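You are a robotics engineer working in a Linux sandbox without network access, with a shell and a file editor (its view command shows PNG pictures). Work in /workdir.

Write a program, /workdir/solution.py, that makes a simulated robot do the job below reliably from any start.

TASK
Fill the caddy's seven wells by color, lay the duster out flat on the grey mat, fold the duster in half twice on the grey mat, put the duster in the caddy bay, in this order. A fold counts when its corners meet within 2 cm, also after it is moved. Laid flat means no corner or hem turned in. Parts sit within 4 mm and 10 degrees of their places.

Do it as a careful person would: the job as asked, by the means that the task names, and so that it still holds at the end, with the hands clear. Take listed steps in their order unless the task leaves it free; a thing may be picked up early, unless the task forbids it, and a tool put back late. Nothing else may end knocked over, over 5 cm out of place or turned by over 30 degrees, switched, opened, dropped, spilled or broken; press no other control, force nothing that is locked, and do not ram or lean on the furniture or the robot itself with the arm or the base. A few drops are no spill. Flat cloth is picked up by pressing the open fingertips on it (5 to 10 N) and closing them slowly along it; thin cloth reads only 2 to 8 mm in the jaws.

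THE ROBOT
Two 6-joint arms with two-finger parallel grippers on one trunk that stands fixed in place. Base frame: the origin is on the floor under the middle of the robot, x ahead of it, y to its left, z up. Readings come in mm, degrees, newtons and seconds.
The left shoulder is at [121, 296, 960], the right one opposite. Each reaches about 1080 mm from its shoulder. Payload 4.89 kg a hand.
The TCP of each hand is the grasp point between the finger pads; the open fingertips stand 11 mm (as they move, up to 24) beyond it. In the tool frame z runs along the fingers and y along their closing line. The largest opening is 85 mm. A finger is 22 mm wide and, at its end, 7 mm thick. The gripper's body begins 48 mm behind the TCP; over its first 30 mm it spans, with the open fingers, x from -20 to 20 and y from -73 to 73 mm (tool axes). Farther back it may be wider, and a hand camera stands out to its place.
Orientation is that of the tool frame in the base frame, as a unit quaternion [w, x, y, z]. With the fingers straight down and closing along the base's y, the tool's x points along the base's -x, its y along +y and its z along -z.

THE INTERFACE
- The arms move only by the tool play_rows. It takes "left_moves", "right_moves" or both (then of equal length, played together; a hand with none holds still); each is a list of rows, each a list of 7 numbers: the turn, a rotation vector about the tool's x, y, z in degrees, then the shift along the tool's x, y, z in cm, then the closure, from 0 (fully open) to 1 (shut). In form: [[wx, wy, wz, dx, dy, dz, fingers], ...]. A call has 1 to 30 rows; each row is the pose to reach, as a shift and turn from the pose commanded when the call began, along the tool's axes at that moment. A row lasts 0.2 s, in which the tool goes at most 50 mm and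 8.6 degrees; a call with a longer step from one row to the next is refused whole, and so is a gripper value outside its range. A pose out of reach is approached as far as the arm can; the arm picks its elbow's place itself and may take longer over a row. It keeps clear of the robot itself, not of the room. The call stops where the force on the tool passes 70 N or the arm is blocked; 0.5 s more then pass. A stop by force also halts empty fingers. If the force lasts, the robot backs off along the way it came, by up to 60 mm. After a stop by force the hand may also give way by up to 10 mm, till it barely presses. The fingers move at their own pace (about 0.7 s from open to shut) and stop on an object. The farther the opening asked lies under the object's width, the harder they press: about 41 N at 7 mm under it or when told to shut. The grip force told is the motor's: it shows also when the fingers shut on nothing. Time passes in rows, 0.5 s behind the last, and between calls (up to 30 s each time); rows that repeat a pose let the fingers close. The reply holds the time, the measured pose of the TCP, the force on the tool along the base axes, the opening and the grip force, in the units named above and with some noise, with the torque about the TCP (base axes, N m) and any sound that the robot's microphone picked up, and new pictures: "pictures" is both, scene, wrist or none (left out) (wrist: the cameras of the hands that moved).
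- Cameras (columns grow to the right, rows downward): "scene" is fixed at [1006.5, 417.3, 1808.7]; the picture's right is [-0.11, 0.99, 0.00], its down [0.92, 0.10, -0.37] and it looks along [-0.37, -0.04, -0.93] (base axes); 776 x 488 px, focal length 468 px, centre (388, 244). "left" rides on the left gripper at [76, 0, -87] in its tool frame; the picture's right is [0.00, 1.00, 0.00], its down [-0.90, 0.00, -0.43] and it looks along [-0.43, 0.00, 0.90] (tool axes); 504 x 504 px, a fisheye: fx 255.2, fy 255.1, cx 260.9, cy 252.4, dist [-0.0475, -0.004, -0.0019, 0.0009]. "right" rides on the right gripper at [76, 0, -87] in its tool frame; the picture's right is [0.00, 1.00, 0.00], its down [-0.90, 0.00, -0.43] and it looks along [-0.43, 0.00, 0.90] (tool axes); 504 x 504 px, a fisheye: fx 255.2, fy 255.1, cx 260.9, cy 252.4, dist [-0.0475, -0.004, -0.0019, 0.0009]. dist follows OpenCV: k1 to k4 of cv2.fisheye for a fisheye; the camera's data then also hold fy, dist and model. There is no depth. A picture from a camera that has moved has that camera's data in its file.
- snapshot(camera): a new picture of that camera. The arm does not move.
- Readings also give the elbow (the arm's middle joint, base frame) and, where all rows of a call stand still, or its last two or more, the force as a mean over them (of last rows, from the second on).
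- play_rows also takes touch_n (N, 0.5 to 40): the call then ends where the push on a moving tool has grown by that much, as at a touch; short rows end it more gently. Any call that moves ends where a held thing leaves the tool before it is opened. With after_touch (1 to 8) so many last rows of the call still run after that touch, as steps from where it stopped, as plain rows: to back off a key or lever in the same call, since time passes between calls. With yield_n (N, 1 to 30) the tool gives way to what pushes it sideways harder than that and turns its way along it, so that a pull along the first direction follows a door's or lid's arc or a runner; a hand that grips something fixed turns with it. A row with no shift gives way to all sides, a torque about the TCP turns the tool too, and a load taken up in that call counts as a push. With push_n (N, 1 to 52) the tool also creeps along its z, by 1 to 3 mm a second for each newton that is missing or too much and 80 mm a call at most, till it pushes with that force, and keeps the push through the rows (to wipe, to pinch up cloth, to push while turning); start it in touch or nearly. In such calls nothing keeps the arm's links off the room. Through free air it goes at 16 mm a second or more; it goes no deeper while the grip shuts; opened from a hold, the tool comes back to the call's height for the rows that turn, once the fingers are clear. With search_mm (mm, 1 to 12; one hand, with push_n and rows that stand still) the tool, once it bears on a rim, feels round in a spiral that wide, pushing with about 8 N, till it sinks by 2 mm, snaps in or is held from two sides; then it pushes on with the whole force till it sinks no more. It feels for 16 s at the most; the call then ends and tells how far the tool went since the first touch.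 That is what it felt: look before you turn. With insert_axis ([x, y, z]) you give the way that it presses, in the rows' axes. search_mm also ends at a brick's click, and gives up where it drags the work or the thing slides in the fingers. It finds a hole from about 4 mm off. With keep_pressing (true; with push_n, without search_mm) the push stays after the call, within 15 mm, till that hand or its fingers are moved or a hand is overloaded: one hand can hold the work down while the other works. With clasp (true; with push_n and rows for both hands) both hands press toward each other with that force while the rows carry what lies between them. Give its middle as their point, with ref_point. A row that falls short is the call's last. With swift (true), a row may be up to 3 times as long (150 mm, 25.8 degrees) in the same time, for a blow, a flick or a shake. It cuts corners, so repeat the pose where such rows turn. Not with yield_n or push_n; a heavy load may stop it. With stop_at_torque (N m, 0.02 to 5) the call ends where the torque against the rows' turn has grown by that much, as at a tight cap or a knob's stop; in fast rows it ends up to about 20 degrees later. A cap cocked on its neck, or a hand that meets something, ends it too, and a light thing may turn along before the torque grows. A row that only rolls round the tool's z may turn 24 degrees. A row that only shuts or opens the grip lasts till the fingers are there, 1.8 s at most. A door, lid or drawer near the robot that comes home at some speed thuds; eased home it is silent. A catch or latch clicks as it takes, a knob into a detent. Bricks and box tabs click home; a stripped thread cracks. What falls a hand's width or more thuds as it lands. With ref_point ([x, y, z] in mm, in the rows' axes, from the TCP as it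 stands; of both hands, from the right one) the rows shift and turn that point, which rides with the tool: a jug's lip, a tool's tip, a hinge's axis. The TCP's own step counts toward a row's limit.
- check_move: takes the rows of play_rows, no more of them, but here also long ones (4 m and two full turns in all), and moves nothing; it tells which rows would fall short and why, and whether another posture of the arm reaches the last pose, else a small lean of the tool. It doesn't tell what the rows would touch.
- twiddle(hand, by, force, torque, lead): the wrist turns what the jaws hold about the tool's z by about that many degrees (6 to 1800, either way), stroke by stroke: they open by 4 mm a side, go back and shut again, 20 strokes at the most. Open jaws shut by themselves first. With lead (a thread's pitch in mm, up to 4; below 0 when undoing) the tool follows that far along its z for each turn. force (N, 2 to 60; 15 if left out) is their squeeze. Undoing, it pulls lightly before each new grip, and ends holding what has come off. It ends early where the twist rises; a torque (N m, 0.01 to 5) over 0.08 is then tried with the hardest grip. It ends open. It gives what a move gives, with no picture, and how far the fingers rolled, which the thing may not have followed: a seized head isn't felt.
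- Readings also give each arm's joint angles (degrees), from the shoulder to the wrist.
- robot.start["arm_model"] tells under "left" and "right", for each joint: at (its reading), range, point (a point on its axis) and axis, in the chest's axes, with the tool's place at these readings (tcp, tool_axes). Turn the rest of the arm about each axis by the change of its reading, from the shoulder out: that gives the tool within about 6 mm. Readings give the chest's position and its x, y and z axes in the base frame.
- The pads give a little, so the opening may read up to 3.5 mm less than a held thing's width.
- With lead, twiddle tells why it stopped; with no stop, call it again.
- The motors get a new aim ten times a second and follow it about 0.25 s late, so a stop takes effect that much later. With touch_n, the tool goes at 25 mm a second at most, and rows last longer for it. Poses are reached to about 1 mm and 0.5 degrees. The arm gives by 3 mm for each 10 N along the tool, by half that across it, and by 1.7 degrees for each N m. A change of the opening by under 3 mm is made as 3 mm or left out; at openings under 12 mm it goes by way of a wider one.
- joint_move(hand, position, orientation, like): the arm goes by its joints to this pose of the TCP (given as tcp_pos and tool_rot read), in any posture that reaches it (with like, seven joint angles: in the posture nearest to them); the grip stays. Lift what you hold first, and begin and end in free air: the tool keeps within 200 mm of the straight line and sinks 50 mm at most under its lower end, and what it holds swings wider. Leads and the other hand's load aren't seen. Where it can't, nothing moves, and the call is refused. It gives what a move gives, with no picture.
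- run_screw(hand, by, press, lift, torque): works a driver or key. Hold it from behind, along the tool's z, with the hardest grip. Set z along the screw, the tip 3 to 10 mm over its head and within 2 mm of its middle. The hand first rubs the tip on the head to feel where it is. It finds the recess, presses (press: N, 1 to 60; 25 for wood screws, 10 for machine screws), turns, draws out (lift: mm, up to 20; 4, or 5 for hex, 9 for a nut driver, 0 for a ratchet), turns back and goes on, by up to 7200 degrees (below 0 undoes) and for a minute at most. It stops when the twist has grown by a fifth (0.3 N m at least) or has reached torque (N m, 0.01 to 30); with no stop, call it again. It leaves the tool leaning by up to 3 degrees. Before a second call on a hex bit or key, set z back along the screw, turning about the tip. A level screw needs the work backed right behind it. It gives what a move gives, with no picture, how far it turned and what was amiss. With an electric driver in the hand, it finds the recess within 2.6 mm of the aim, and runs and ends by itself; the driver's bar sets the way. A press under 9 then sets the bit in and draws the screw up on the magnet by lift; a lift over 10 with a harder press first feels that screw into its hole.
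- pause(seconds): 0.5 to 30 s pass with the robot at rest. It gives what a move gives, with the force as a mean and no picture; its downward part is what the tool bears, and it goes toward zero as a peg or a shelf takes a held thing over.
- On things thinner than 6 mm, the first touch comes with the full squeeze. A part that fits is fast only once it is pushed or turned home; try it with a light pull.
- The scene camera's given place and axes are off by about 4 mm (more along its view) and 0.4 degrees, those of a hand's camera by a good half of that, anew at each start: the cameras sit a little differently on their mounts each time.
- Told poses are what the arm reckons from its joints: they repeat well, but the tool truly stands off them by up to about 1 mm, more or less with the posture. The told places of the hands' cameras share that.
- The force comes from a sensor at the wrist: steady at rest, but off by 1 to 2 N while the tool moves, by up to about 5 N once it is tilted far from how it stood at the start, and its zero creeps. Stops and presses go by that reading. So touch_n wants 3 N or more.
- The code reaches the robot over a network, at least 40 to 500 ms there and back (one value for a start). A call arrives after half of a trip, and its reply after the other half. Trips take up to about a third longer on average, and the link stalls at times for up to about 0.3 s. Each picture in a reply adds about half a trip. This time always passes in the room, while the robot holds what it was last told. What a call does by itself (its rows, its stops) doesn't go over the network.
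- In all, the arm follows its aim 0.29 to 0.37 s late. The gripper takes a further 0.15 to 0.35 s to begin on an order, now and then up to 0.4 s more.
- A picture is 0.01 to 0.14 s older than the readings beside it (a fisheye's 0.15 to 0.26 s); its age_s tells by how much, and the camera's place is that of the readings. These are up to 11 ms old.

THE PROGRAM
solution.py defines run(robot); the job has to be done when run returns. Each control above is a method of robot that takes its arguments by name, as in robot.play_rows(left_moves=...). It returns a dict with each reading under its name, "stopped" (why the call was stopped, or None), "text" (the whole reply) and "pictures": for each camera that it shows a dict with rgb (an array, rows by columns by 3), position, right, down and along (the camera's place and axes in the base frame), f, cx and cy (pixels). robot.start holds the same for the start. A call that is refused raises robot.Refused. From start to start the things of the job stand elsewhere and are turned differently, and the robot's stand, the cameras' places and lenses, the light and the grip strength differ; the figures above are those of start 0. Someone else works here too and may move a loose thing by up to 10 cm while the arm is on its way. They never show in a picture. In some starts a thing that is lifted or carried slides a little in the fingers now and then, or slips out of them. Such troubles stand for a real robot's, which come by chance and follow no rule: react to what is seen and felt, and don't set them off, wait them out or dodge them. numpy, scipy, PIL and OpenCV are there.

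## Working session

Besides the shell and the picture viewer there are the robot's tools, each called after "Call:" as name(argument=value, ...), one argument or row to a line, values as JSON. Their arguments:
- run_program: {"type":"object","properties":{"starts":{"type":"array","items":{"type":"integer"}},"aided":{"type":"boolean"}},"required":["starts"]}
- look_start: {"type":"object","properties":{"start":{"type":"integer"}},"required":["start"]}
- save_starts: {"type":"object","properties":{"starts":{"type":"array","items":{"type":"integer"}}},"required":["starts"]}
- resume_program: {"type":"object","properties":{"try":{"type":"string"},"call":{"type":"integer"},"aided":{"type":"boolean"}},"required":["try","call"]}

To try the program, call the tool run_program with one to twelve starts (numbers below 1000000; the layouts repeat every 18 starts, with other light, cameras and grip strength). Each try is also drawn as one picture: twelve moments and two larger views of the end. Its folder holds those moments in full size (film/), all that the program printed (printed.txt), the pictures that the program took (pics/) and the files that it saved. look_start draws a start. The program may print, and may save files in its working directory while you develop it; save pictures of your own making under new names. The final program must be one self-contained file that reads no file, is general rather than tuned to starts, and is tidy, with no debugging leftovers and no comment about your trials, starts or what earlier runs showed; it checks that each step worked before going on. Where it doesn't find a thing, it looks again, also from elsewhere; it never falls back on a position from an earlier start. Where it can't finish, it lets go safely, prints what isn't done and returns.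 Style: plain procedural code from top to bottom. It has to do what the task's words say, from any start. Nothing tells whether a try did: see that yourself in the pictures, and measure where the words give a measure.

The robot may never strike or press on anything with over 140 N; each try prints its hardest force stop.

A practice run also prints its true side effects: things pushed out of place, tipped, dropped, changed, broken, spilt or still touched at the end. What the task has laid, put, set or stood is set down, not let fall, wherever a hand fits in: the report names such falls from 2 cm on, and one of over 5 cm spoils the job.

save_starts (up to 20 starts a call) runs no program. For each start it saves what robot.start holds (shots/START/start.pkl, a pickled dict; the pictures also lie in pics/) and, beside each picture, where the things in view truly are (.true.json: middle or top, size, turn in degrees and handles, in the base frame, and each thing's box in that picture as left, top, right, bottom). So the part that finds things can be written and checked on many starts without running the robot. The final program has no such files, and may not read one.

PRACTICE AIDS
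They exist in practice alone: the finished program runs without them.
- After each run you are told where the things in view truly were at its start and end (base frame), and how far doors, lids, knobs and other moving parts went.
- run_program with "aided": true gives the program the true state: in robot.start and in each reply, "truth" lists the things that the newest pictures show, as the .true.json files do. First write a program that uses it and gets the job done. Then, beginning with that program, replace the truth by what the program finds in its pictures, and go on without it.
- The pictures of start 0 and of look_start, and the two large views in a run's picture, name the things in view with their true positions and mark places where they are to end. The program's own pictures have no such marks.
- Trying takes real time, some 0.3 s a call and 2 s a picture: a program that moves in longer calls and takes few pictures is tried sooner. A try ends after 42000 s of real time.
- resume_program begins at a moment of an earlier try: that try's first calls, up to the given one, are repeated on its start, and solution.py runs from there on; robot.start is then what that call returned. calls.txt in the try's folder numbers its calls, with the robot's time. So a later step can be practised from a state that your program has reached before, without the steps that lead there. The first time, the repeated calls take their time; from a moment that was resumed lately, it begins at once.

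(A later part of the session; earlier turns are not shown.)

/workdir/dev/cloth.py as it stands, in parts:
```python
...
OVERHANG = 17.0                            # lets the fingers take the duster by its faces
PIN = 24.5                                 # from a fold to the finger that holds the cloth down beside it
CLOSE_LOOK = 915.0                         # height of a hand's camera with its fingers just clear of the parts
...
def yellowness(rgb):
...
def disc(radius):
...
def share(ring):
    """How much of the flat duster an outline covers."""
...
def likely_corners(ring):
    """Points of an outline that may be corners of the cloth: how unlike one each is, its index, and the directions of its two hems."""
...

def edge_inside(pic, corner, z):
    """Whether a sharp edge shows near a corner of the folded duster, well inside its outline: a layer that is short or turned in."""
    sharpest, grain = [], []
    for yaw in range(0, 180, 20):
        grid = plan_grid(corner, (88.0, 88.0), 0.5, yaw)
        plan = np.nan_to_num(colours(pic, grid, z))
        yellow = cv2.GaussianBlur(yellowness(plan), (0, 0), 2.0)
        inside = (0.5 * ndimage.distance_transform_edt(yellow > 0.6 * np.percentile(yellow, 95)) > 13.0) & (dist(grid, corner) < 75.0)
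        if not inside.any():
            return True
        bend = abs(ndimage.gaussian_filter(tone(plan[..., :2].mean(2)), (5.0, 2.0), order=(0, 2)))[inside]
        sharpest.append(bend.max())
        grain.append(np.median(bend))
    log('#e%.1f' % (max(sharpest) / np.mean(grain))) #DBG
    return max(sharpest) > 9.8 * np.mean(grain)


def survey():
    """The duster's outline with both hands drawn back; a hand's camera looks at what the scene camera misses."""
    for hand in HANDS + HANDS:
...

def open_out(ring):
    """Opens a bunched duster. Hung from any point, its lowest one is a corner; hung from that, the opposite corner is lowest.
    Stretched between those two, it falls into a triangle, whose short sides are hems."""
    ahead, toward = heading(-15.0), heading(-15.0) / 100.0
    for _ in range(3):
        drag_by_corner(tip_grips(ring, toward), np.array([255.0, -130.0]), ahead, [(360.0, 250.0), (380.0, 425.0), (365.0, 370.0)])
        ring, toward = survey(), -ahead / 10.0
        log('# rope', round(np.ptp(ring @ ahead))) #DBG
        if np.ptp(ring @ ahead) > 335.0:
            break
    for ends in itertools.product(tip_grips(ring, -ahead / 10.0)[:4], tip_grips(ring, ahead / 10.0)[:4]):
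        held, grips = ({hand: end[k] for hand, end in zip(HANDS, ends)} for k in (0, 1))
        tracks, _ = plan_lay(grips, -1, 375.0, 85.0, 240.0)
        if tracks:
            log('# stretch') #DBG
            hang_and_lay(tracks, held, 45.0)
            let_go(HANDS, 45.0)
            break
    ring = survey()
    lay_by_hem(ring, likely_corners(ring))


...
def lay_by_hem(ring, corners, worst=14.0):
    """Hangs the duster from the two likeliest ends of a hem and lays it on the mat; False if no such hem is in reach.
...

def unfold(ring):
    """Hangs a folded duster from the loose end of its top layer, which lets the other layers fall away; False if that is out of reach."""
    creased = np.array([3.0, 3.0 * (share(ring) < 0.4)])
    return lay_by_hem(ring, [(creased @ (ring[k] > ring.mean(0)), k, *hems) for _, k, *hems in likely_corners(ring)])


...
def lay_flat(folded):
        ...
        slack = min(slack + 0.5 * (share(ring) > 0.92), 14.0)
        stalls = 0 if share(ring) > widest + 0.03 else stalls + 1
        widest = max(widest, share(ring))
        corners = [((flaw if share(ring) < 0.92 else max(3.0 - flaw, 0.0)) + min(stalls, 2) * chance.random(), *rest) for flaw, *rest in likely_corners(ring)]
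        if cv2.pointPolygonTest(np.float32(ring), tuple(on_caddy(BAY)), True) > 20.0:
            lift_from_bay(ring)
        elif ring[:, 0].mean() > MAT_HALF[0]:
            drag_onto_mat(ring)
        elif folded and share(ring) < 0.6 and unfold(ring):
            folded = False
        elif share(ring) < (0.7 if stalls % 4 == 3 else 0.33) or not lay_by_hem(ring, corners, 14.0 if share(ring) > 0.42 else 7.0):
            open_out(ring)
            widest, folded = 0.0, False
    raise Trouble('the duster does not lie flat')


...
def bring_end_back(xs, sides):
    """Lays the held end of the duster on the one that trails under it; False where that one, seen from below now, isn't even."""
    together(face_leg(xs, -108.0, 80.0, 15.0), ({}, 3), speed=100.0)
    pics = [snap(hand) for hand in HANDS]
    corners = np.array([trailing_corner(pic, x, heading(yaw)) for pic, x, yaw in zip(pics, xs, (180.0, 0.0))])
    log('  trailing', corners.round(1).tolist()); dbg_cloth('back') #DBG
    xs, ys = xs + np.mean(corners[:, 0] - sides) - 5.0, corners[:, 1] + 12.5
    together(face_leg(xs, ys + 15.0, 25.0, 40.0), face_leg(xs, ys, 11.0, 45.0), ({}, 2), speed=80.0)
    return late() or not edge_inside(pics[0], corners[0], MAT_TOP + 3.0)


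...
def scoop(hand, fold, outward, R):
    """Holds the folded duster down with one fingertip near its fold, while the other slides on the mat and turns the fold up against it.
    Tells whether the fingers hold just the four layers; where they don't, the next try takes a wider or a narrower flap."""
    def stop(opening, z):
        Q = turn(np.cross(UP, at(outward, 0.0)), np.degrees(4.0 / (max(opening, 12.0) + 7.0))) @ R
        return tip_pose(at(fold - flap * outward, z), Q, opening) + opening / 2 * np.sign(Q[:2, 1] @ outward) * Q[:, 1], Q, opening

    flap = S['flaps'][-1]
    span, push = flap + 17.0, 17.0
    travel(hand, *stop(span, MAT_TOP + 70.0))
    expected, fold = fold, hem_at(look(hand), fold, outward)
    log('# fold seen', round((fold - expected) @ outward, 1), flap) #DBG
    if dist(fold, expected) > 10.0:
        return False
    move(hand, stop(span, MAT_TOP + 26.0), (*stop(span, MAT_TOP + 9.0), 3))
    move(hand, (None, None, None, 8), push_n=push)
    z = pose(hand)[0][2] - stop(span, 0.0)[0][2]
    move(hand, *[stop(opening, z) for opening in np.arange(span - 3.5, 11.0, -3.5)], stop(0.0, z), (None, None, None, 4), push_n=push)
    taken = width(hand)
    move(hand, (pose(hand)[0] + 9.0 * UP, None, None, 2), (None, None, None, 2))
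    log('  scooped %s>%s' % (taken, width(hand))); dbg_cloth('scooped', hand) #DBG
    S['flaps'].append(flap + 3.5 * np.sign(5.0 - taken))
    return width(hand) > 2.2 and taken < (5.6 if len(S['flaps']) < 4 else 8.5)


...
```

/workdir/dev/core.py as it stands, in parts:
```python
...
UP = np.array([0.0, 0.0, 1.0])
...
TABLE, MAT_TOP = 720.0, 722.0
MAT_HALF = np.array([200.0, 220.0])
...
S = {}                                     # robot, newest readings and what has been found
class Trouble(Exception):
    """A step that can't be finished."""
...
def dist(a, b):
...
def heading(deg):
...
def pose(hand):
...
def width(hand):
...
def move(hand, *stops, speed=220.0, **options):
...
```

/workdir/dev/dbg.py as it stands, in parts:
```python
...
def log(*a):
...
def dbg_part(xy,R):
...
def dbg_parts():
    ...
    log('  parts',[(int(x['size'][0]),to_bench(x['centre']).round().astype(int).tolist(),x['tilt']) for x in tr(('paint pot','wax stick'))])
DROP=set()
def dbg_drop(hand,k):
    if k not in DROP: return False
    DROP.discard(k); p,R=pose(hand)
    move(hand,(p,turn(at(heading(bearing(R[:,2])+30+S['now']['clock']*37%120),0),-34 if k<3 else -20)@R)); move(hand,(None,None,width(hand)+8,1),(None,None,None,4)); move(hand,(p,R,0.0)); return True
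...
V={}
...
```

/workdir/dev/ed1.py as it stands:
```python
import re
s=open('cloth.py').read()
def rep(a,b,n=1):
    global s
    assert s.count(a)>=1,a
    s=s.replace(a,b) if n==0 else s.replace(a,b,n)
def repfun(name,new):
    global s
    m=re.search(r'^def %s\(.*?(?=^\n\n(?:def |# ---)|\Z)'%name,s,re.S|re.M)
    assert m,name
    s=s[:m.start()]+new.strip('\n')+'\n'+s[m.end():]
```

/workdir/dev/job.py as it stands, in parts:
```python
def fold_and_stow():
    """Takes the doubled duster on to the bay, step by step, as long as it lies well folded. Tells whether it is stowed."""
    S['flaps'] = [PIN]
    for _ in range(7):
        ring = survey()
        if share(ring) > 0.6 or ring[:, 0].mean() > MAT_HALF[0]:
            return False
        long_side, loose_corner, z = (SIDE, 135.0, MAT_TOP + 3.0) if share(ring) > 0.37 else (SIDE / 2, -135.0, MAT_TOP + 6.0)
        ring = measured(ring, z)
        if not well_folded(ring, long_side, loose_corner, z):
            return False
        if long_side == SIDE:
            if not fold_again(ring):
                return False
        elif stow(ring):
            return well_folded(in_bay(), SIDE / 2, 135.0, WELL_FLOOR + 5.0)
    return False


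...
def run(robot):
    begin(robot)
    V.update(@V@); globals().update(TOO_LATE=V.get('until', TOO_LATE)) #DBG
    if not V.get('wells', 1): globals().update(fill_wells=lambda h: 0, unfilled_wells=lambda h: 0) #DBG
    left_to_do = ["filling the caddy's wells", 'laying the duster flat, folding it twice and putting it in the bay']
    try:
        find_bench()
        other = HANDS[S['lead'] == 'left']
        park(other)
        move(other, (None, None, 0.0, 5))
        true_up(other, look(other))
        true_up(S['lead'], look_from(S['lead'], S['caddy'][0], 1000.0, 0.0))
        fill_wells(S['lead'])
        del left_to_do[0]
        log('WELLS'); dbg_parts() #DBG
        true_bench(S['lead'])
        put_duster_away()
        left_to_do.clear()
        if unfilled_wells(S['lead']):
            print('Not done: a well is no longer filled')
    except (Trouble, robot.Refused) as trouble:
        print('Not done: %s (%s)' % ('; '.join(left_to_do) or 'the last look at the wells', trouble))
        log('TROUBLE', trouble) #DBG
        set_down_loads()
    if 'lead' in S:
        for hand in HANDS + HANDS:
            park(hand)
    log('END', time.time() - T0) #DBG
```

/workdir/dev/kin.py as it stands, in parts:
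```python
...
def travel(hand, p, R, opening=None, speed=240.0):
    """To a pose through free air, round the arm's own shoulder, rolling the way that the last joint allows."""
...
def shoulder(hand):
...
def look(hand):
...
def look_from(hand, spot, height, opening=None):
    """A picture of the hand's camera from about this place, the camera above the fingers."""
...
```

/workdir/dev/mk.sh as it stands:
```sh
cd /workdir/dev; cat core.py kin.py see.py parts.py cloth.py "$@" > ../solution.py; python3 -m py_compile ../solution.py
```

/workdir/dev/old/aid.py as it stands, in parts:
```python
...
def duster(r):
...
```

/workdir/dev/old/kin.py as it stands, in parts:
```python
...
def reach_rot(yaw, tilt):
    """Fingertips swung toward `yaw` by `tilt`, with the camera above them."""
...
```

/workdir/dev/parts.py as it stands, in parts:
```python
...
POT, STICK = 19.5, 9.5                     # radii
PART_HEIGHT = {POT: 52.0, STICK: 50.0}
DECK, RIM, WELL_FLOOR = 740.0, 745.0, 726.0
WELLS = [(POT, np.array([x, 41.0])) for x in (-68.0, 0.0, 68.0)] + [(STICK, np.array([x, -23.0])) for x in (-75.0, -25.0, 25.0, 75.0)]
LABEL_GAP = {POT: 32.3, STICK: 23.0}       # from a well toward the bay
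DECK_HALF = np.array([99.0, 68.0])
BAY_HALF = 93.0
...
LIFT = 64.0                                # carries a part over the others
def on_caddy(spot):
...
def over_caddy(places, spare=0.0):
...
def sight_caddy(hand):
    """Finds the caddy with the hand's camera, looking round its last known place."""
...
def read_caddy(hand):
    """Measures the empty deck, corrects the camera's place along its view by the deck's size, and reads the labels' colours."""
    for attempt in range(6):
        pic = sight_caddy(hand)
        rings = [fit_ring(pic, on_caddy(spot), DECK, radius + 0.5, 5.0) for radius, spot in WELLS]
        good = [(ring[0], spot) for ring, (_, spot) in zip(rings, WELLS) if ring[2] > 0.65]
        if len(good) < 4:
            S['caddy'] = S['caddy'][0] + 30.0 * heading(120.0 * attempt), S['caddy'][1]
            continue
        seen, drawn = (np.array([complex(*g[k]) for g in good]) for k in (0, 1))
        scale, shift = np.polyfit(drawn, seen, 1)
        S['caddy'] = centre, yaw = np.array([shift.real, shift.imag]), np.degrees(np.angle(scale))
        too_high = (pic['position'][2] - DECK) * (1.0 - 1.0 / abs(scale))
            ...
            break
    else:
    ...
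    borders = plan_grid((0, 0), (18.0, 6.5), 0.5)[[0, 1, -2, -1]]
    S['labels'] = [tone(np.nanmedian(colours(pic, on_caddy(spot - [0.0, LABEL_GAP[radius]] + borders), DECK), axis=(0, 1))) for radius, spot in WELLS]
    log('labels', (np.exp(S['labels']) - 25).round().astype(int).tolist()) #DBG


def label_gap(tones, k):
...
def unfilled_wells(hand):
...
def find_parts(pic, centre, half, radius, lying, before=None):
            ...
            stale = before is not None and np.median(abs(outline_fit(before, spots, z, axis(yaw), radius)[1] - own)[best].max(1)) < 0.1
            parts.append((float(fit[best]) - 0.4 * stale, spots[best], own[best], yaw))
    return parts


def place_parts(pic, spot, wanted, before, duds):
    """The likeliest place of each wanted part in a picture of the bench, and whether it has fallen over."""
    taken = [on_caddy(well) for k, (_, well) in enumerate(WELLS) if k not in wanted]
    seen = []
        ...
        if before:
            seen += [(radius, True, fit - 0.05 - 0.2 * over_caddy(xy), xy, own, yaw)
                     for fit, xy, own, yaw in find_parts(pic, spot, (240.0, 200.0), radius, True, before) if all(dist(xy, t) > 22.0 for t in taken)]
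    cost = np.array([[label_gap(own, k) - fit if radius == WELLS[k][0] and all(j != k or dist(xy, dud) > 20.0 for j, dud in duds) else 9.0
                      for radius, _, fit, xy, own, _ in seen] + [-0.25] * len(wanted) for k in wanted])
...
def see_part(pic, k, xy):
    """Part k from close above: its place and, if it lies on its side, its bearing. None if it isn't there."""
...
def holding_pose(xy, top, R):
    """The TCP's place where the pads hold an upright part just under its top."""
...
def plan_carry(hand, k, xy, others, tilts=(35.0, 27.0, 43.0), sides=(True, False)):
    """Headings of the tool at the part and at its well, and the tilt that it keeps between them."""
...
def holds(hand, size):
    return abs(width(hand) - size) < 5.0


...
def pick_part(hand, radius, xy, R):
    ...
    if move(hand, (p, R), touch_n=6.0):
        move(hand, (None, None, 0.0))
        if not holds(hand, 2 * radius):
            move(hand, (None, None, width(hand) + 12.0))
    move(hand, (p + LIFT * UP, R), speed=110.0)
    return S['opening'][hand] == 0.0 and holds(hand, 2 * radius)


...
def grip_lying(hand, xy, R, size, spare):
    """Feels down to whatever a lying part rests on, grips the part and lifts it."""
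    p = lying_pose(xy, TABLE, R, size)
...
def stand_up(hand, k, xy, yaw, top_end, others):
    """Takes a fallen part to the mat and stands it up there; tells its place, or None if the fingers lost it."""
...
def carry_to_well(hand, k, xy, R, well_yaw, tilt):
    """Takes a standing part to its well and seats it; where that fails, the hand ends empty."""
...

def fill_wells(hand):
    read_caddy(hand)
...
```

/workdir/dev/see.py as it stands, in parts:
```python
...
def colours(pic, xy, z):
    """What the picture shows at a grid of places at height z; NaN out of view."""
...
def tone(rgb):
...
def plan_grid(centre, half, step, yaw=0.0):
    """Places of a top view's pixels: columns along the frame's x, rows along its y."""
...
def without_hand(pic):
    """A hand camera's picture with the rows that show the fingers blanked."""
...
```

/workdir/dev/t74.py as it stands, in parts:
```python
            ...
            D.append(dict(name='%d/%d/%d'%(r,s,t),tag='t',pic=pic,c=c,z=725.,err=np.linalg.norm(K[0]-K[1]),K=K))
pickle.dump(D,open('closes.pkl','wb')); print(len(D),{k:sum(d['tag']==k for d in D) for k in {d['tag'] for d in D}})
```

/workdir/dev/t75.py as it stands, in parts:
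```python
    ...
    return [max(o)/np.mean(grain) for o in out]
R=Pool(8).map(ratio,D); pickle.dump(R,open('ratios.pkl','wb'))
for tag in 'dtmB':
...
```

View /workdir/my/a.png

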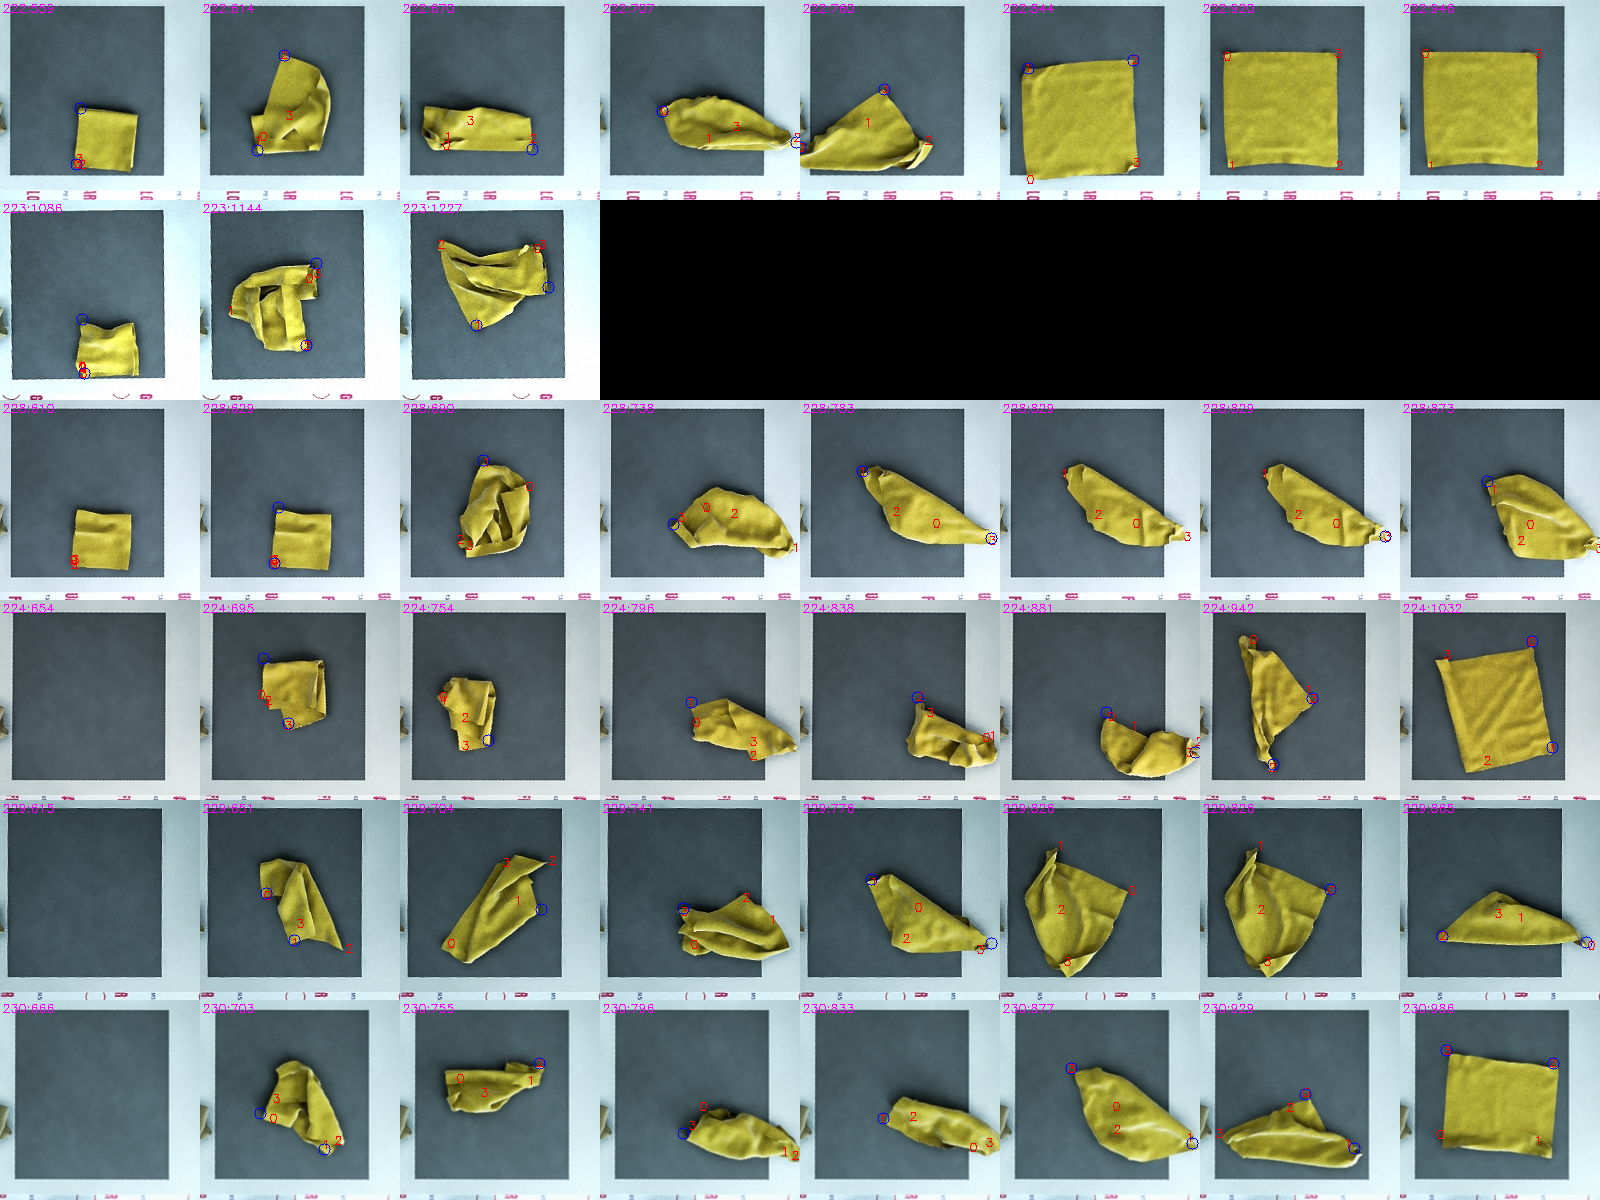

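```bash
cd /workdir/runs; python3 - <<'E'
import glob,re,numpy as np
first=[];later=[]
for f in glob.glob('*_start*/log.txt'):
    r=int(f.split('_')[0])
    if r<20: continue
    n=0
    for l in open(f):
        m=re.match(r'\s*(\d+) survey (\d+) (\[.*\])',l)
        if m:
            try: v=eval(m[3])
            except Exception: continue
            if v and len(v[0])<5: break
            if n==0: first+=[x[3] for x in v]; 
            if n==0 and len(v)<7: print('short',f,len(v))
            if n>0 and '233' not in f: later.append((f.split('/')[0],m[1],[(x[0],x[1],x[2],x[3]) for x in v if x[3]>-0.6 or x[1]=='_']))
            n+=1
print(len(first),np.percentile(first,[50,80,90,95,99,100]))
print(len(later))
for x in later:
    if x[2]: print(*x)
E
```

```text
364 [-0.8    -0.71   -0.65   -0.58   -0.3567 -0.24  ]
45
022_start3 30 [(0, [277.0, 131.0], 0.67, -0.52), (1, [352.0, 126.0], 0.53, -0.29), (2, [281.0, 214.0], 0.65, -0.33), (4, [291.0, 28.0], 0.93, -0.58), (6, [373.0, 65.0], 0.91, -0.48)]
022_start3 111 [(0, [276.0, 132.0], 0.66, -0.55), (1, [350.0, 129.0], 0.51, -0.35), (4, [288.0, 27.0], 0.85, -0.58), (5, [456.0, -201.0], 0.55, -0.29), (6, [170.0, -70.0], 0.82, -0.01)]
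022_start3 191 [(0, [276.0, 132.0], 0.72, -0.52), (1, [348.0, 129.0], 0.5, -0.28), (2, [280.0, 222.0], 0.63, -0.3), (4, [288.0, 41.0], 0.92, -0.54)]
022_start3 341 [(0, [277.0, 132.0], 0.71, -0.54), (1, [179.0, 188.0], 0.49, -0.15), (2, [280.0, 218.0], 0.69, -0.29)]
026_start3 36 [(6, '_', [355, 16], -0.48)]
026_start3 158 [(6, '_', [355, 16], -0.52)]
096_start42 71 [(1, '|', [209, 66], -0.57)]
104_start111 127 [(0, '_', [386, 105], -0.89)]
026_start7 83 [(2, '_', [276, 140], -0.64)]
026_start7 150 [(2, '_', [277, 139], -0.69), (5, '_', [309, 209], -0.79)]
026_start7 369 [(5, '_', [75, -112], -0.7)]
096_start38 92 [(6, '_', [371, 10], -0.65)]
106_start116 160 [(0, '_', [242, 190], -0.82)]
159_start223 37 [(4, '_', [228, 31], -0.75)]
022_start0 54 [(1, [379.0, 225.0], 0.6, -0.56), (6, [367.0, 85.0], 0.78, -0.33)]
022_start0 275 [(1, [371.0, 218.0], 0.55, -0.52)]
```

```bash
cd /workdir/dev; cp parts.py old_parts_15.txt; cp cloth.py old_cloth_15.txt; python3 - <<'E'
s=open('parts.py').read()
def rep(a,b):
    global s
    assert s.count(a)==1,(a,s.count(a)); s=s.replace(a,b)
rep("""LABEL_GAP = {POT: 32.3, STICK: 23.0}       # from a well toward the bay
""","""LABELS = np.array([spot - [0.0, 32.3 if radius == POT else 23.0] for radius, spot in WELLS])
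""")
rep("on_caddy(spot - [0.0, LABEL_GAP[radius]] + borders), DECK), axis=(0, 1))) for radius, spot in WELLS]","on_caddy(spot + borders), DECK), axis=(0, 1))) for spot in LABELS]")
rep("""            parts.append((float(fit[best]) - 0.4 * stale, spots[best], own[best], yaw))
    return parts
""","""            parts.append((float(fit[best]) - 0.4 * stale, spots[best], own[best], yaw))
    return [part for part in parts if dist(on_caddy(LABELS), part[1]).min() > 12.0]
""")
rep('''def place_parts(pic, spot, wanted, before, duds):
    """The likeliest place of each wanted part in a picture of the bench, and whether it has fallen over."""
''','''def place_parts(pic, spot, wanted, before, duds, doubt):
    """The likeliest place of each wanted part in a picture of the bench, and whether it has fallen over.
    A fallen one has to fit better by `doubt`, and a place counts for less each time it was tried in vain."""
''')
rep("fit - 0.05 - 0.2 * over_caddy(xy), xy, own, yaw)","fit - doubt - 0.2 * over_caddy(xy), xy, own, yaw)")
rep("label_gap(own, k) - fit if radius == WELLS[k][0] and all(j != k or dist(xy, dud) > 20.0 for j, dud in duds) else 9.0",
    "label_gap(own, k) - fit + 0.15 * sum(j == k and dist(xy, dud) < 20.0 for j, dud in duds) if radius == WELLS[k][0] else 9.0")
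rep('''    """Feels down to whatever a lying part rests on, grips the part and lifts it."""''','''    """Feels down to whatever a lying part rests on, grips the part and lifts it."""''')
rep("""    move(hand, (None, None, 0.0))
    move(hand, (pose(hand)[0] + 60.0 * UP, R), speed=100.0)
    return holds(hand, size)
""","""    take(hand, size)
    move(hand, (pose(hand)[0] + 60.0 * UP, R), speed=100.0)
    return holds(hand, size)
""")
rep("""        move(hand, (None, None, 0.0))
        if not holds(hand, 2 * radius):
            move(hand, (None, None, width(hand) + 12.0))
    move(hand, (p + LIFT * UP, R), speed=110.0)
    return S['opening'][hand] == 0.0 and holds(hand, 2 * radius)
""","""        take(hand, 2 * radius)
    move(hand, (p + LIFT * UP, R), speed=110.0)
    return holds(hand, 2 * radius)
""")
rep("""    return abs(width(hand) - size) < 5.0
""","""    return S['opening'][hand] == 0.0 and abs(width(hand) - size) < 5.0


def take(hand, size):
    \"\"\"Shuts the fingers, and opens them again unless they meet a thing of this size.\"\"\"
    opening = S['opening'][hand]
    move(hand, (None, None, 0.0))
    if not holds(hand, size):
        move(hand, (None, None, opening))
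""")
a=s.index('def fill_wells'); 
s=s[:a]+'''def search_views(home, near):
    """Places to look over, the likeliest first, each with the doubt that a fallen part has to overcome: clear sightings come first."""
    spots = home + np.array([(0, 0), (0, -200), (-220, -200), (120, 40), (-200, 0), (160, -220), (0, 60), (-380, -180)])
    spots = sorted(spots, key=lambda spot: dist(spot, near) + 100.0 * (dist(spot, home) > 0.0))
    return [(spot, doubt) for doubt in (0.35, 0.05) for spot in spots]


def fill_wells(hand):
    read_caddy(hand)
    wanted, places, duds, fell_from, before = set(range(len(WELLS))), {}, [], {}, None
    home = (S['caddy'][0] + [MAT_HALF[0] - 60.0, MAT_HALF[1] + 60.0]) / 2
    views = search_views(home, home)
    for _ in range(100):
        if not places:
            wanted = wanted or unfilled_wells(hand)
            if not wanted or not views:
                break
            spot, doubt = views.pop(0)
            pic = without_hand(look_from(hand, spot, 1090.0, 0.0))
            places, before = place_parts(pic, spot, sorted(wanted), before, duds, doubt), before or pic
            continue
        k = min(places, key=lambda j: dist(places[j][0], shoulder(hand)) + 999 * places[j][1] * (1 - 2 * over_caddy(places[j][0])))
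        radius, expected = WELLS[k][0], places.pop(k)[0]
        others = [(spot, 25.0 if fallen else WELLS[j][0]) for j, (spot, fallen) in places.items()]
        pick_yaw, well_yaw, tilt = plan_carry(hand, k, expected, others)
        R = reach_rot(pick_yaw, tilt)
        travel(hand, holding_pose(expected, TABLE + PART_HEIGHT[radius], R) + LIFT * UP, R, 2 * radius + 36.0)
        seen = see_part(look(hand), k, expected)
        if seen is None:
            duds.append((k, expected))
            continue
        xy, lying = seen
        if lying is None:
            dbg_part(xy, R) #DBG
            fell_from[k] = xy
            if carry_to_well(hand, k, xy, R, well_yaw, tilt):
                wanted.remove(k)
                views = search_views(home, home)
                continue
        else:
            stood = stand_up(hand, k, xy, lying, np.sign(heading(lying) @ (xy - fell_from.get(k, xy)) + 1e-6), others)
            if stood is not None:
                places[k] = stood, False
                dbg_parts() #DBG
                continue
            duds.append((k, expected))
        log('LOST', k, pose(hand)[0], width(hand)); dbg_parts() #DBG
        places, views = {}, search_views(home, pose(hand)[0])
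        sight_caddy(hand)
    if wanted:
        raise Trouble('%d of the wells are not filled' % len(wanted))
'''
open('parts.py','w').write(s)
E
sed -n 25,45p kin.py; grep -n "LABEL_GAP" *.py | head
```

```text
    out, n = np.array([np.cos(phi), np.sin(phi), 0.0]), np.array([-np.sin(phi), np.cos(phi), 0.0])
    u = unit(np.cross(R[:, 2], n))
    e = wrist - arm['neck'] * u - base
    r, h = e @ out, e[2]
    span = np.hypot(r, h)
    a, b = arm['upper'], arm['fore']
    rise = np.arctan2(h, r) + np.arccos(np.clip((a * a + span * span - b * b) / (2 * a * span), -1, 1))
    elbow = base + a * (np.cos(rise) * out + np.sin(rise) * UP)
    roll = np.degrees(np.arctan2(R[:, 1] @ -u, R[:, 0] @ -u))
    return a + b - span, roll, [base, elbow, base + r * out + h * UP, wrist - arm['neck'] * u, wrist, p]


def travel(hand, p, R, opening=None, speed=240.0):
    """To a pose through free air, round the arm's own shoulder, rolling the way that the last joint allows."""
    p0, R0 = pose(hand)
    r0, r1 = posture(hand, p0, R0)[1], posture(hand, p, R)[1]
    outward = lambda q, z: at(q - S['arms'][hand]['hand'] * z - shoulder(hand), 0.0)
    nearest = min(380.0, *(np.linalg.norm(outward(q, Q[:, 2])) for q, Q in ((p0, R0), (p, R))))
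    n = int(max(abs(r1 - r0) / 24.0, dist(p, p0) / 144.0)) + 1
    stops = []
    for t in np.arange(1, n) / n:
```

```bash
cd /workdir/dev; python3 - <<'E'
exec(open('ed1.py').read())
rep("PIN = 24.5 ","PIN = 21.5 ")
rep("corners[:, 1] + 12.5","corners[:, 1] + 11.0")
rep("    return width(hand) > 2.2 and taken < (5.6 if len(S['flaps']) < 4 else 8.5)","    return width(hand) > 2.2 and taken < 8.5")
rep("    flap = S['flaps'][-1]\n    span, push = flap + 17.0, 17.0","    flap, span, push = S['flap'], S['flap'] + 17.0, 17.0")
rep("    S['flaps'].append(flap + 3.5 * np.sign(5.0 - taken))","    S['flap'] = flap + 3.0 * np.sign(8.5 - taken)")
repfun('edge_inside','''def edge_inside(pic, corner, z):
    """Whether a sharp edge shows near a corner of the folded duster, well inside its outline: a layer that is short or turned in."""
    sharpest, grain = [], []
    for yaw in range(0, 180, 20):
        grid = plan_grid(corner, (88.0, 88.0), 0.5, yaw)
        plan = np.nan_to_num(colours(pic, grid, z))
        yellow = cv2.GaussianBlur(yellowness(plan), (0, 0), 2.0)
        cloth = cv2.morphologyEx(np.uint8(yellow >= 0.6 * np.percentile(yellow, 95)), cv2.MORPH_CLOSE, disc(5))
        for ring in sorted(cv2.findContours(cloth, cv2.RETR_EXTERNAL, cv2.CHAIN_APPROX_SIMPLE)[0], key=cv2.contourArea)[-1:]:
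            cv2.fillConvexPoly(cloth, cv2.convexHull(ring), 1)
        inside = (0.5 * ndimage.distance_transform_edt(cloth & (plan.max(2) > 30.0)) > 13.0) & (dist(grid, corner) < 75.0)
        if not inside.any():
            return True
        bend = abs(ndimage.gaussian_filter(tone(plan[..., :2].mean(2)), (5.0, 2.0), order=(0, 2)))[inside]
        sharpest.append(bend.max())
        grain.append(np.median(bend))
    log('#e%.1f' % (max(sharpest) / np.mean(grain))) #DBG
    return max(sharpest) > 10.5 * np.mean(grain)
''')
repfun('unfold','''def unfold(ring):
    """Hangs the doubled duster from the loose hem of its top layer, which lets the other layer fall away; False if that is out of reach."""
    return lay_by_hem(ring, [(3.0 * (ring[k, 0] > ring[:, 0].mean()), k, *hems) for _, k, *hems in likely_corners(ring)])
''')
rep('''def open_out(ring):
    """Opens a bunched duster. Hung from any point, its lowest one is a corner; hung from that, the opposite corner is lowest.
    Stretched between those two, it falls into a triangle, whose short sides are hems."""
    ahead, toward = heading(-15.0), heading(-15.0) / 100.0
''','''def open_out(ring, folded):
    """Opens a bunched or twice folded duster. Hung from any point, its lowest one is a corner; hung from that, the opposite
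    corner is lowest. Stretched between those two, it falls into a triangle, whose short sides are hems."""
    ahead = heading(-15.0)
    toward = heading(-135.0) / 20.0 if folded else ahead / 100.0
''')
rep("elif folded and share(ring) < 0.6 and unfold(ring):","elif folded and 0.4 < share(ring) < 0.6 and unfold(ring):")
rep("            open_out(ring)\n","            open_out(ring, folded)\n")
rep("share(ring) < (0.7 if stalls % 4 == 3 else 0.33) or","share(ring) < (0.7 if stalls % 4 == 3 else 0.4 if folded else 0.33) or")
open('cloth.py','w').write(s)
j=open('job.py').read(); j=j.replace("S['flaps'] = [PIN]","S['flap'] = PIN"); open('job.py','w').write(j)
E
cat > t78.py <<'E'
import pickle,lib
from lib import *
D=pickle.load(open('closes.pkl','rb')); R=pickle.load(open('ratios.pkl','rb')); out=[]
lib.log=lambda a: out.append(float(a[2:]))
for d in D[::3]: edge_inside(d['pic'],d['c'],d['z'])
print(np.abs(np.array(out)-np.array(R)[::3,1]).max())
E
python3 t78.py; cat mv.sh
```

```text
4.815863800048831
# mv.sh exp.py 'k=v,...' : build with variant
cd /workdir/dev; sed "s/@V@/$2/" $1 > e.py; sh mk.sh bench.py dbg.py states.py e.py
```

```bash
cd /workdir/dev; python3 - <<'E'
d=open('dbg.py').read(); d=d.replace("DROP=set()","DROP=[]").replace("DROP.discard(k)","DROP.remove(k)"); open('dbg.py','w').write(d)
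j=open('job.py').read()
j=j.replace("""    if not V.get('wells', 1):""","""    if V.get('mix') and int(robot.start['pictures']['scene']['position'][0] * 10) % 10 < V['mix']: V['wells'] = 1; DROP.extend([5, 5, 1, 3]); globals().update(put_duster_away=lambda: 0, true_bench=lambda h: 0) #DBG
    if not V.get('wells', 1):""")
open('job.py','w').write(j)
E
sh mv.sh job.py 'until=620,wells=0,mix=3'; python3 lint.py ../solution.py; python3 - <<'E'
import json,glob
for f in sorted(glob.glob('/workdir/runs/159_start*/pics/000_scene.json')): print(json.load(open(f))['position'][0],end=' ')
E
```

```text
unused ['STATES', 'dbg_begin', 'dbg_diff']
shadows in outline {'run'}
shadows in duster_outline {'run'}
arity play 139
arity play 1068
1856 lines, longest 2842
867.6 756.6 729.1 352.0 864.1 617.7 809.7 838.3 967.8 830.5 907.9 711.6 
```

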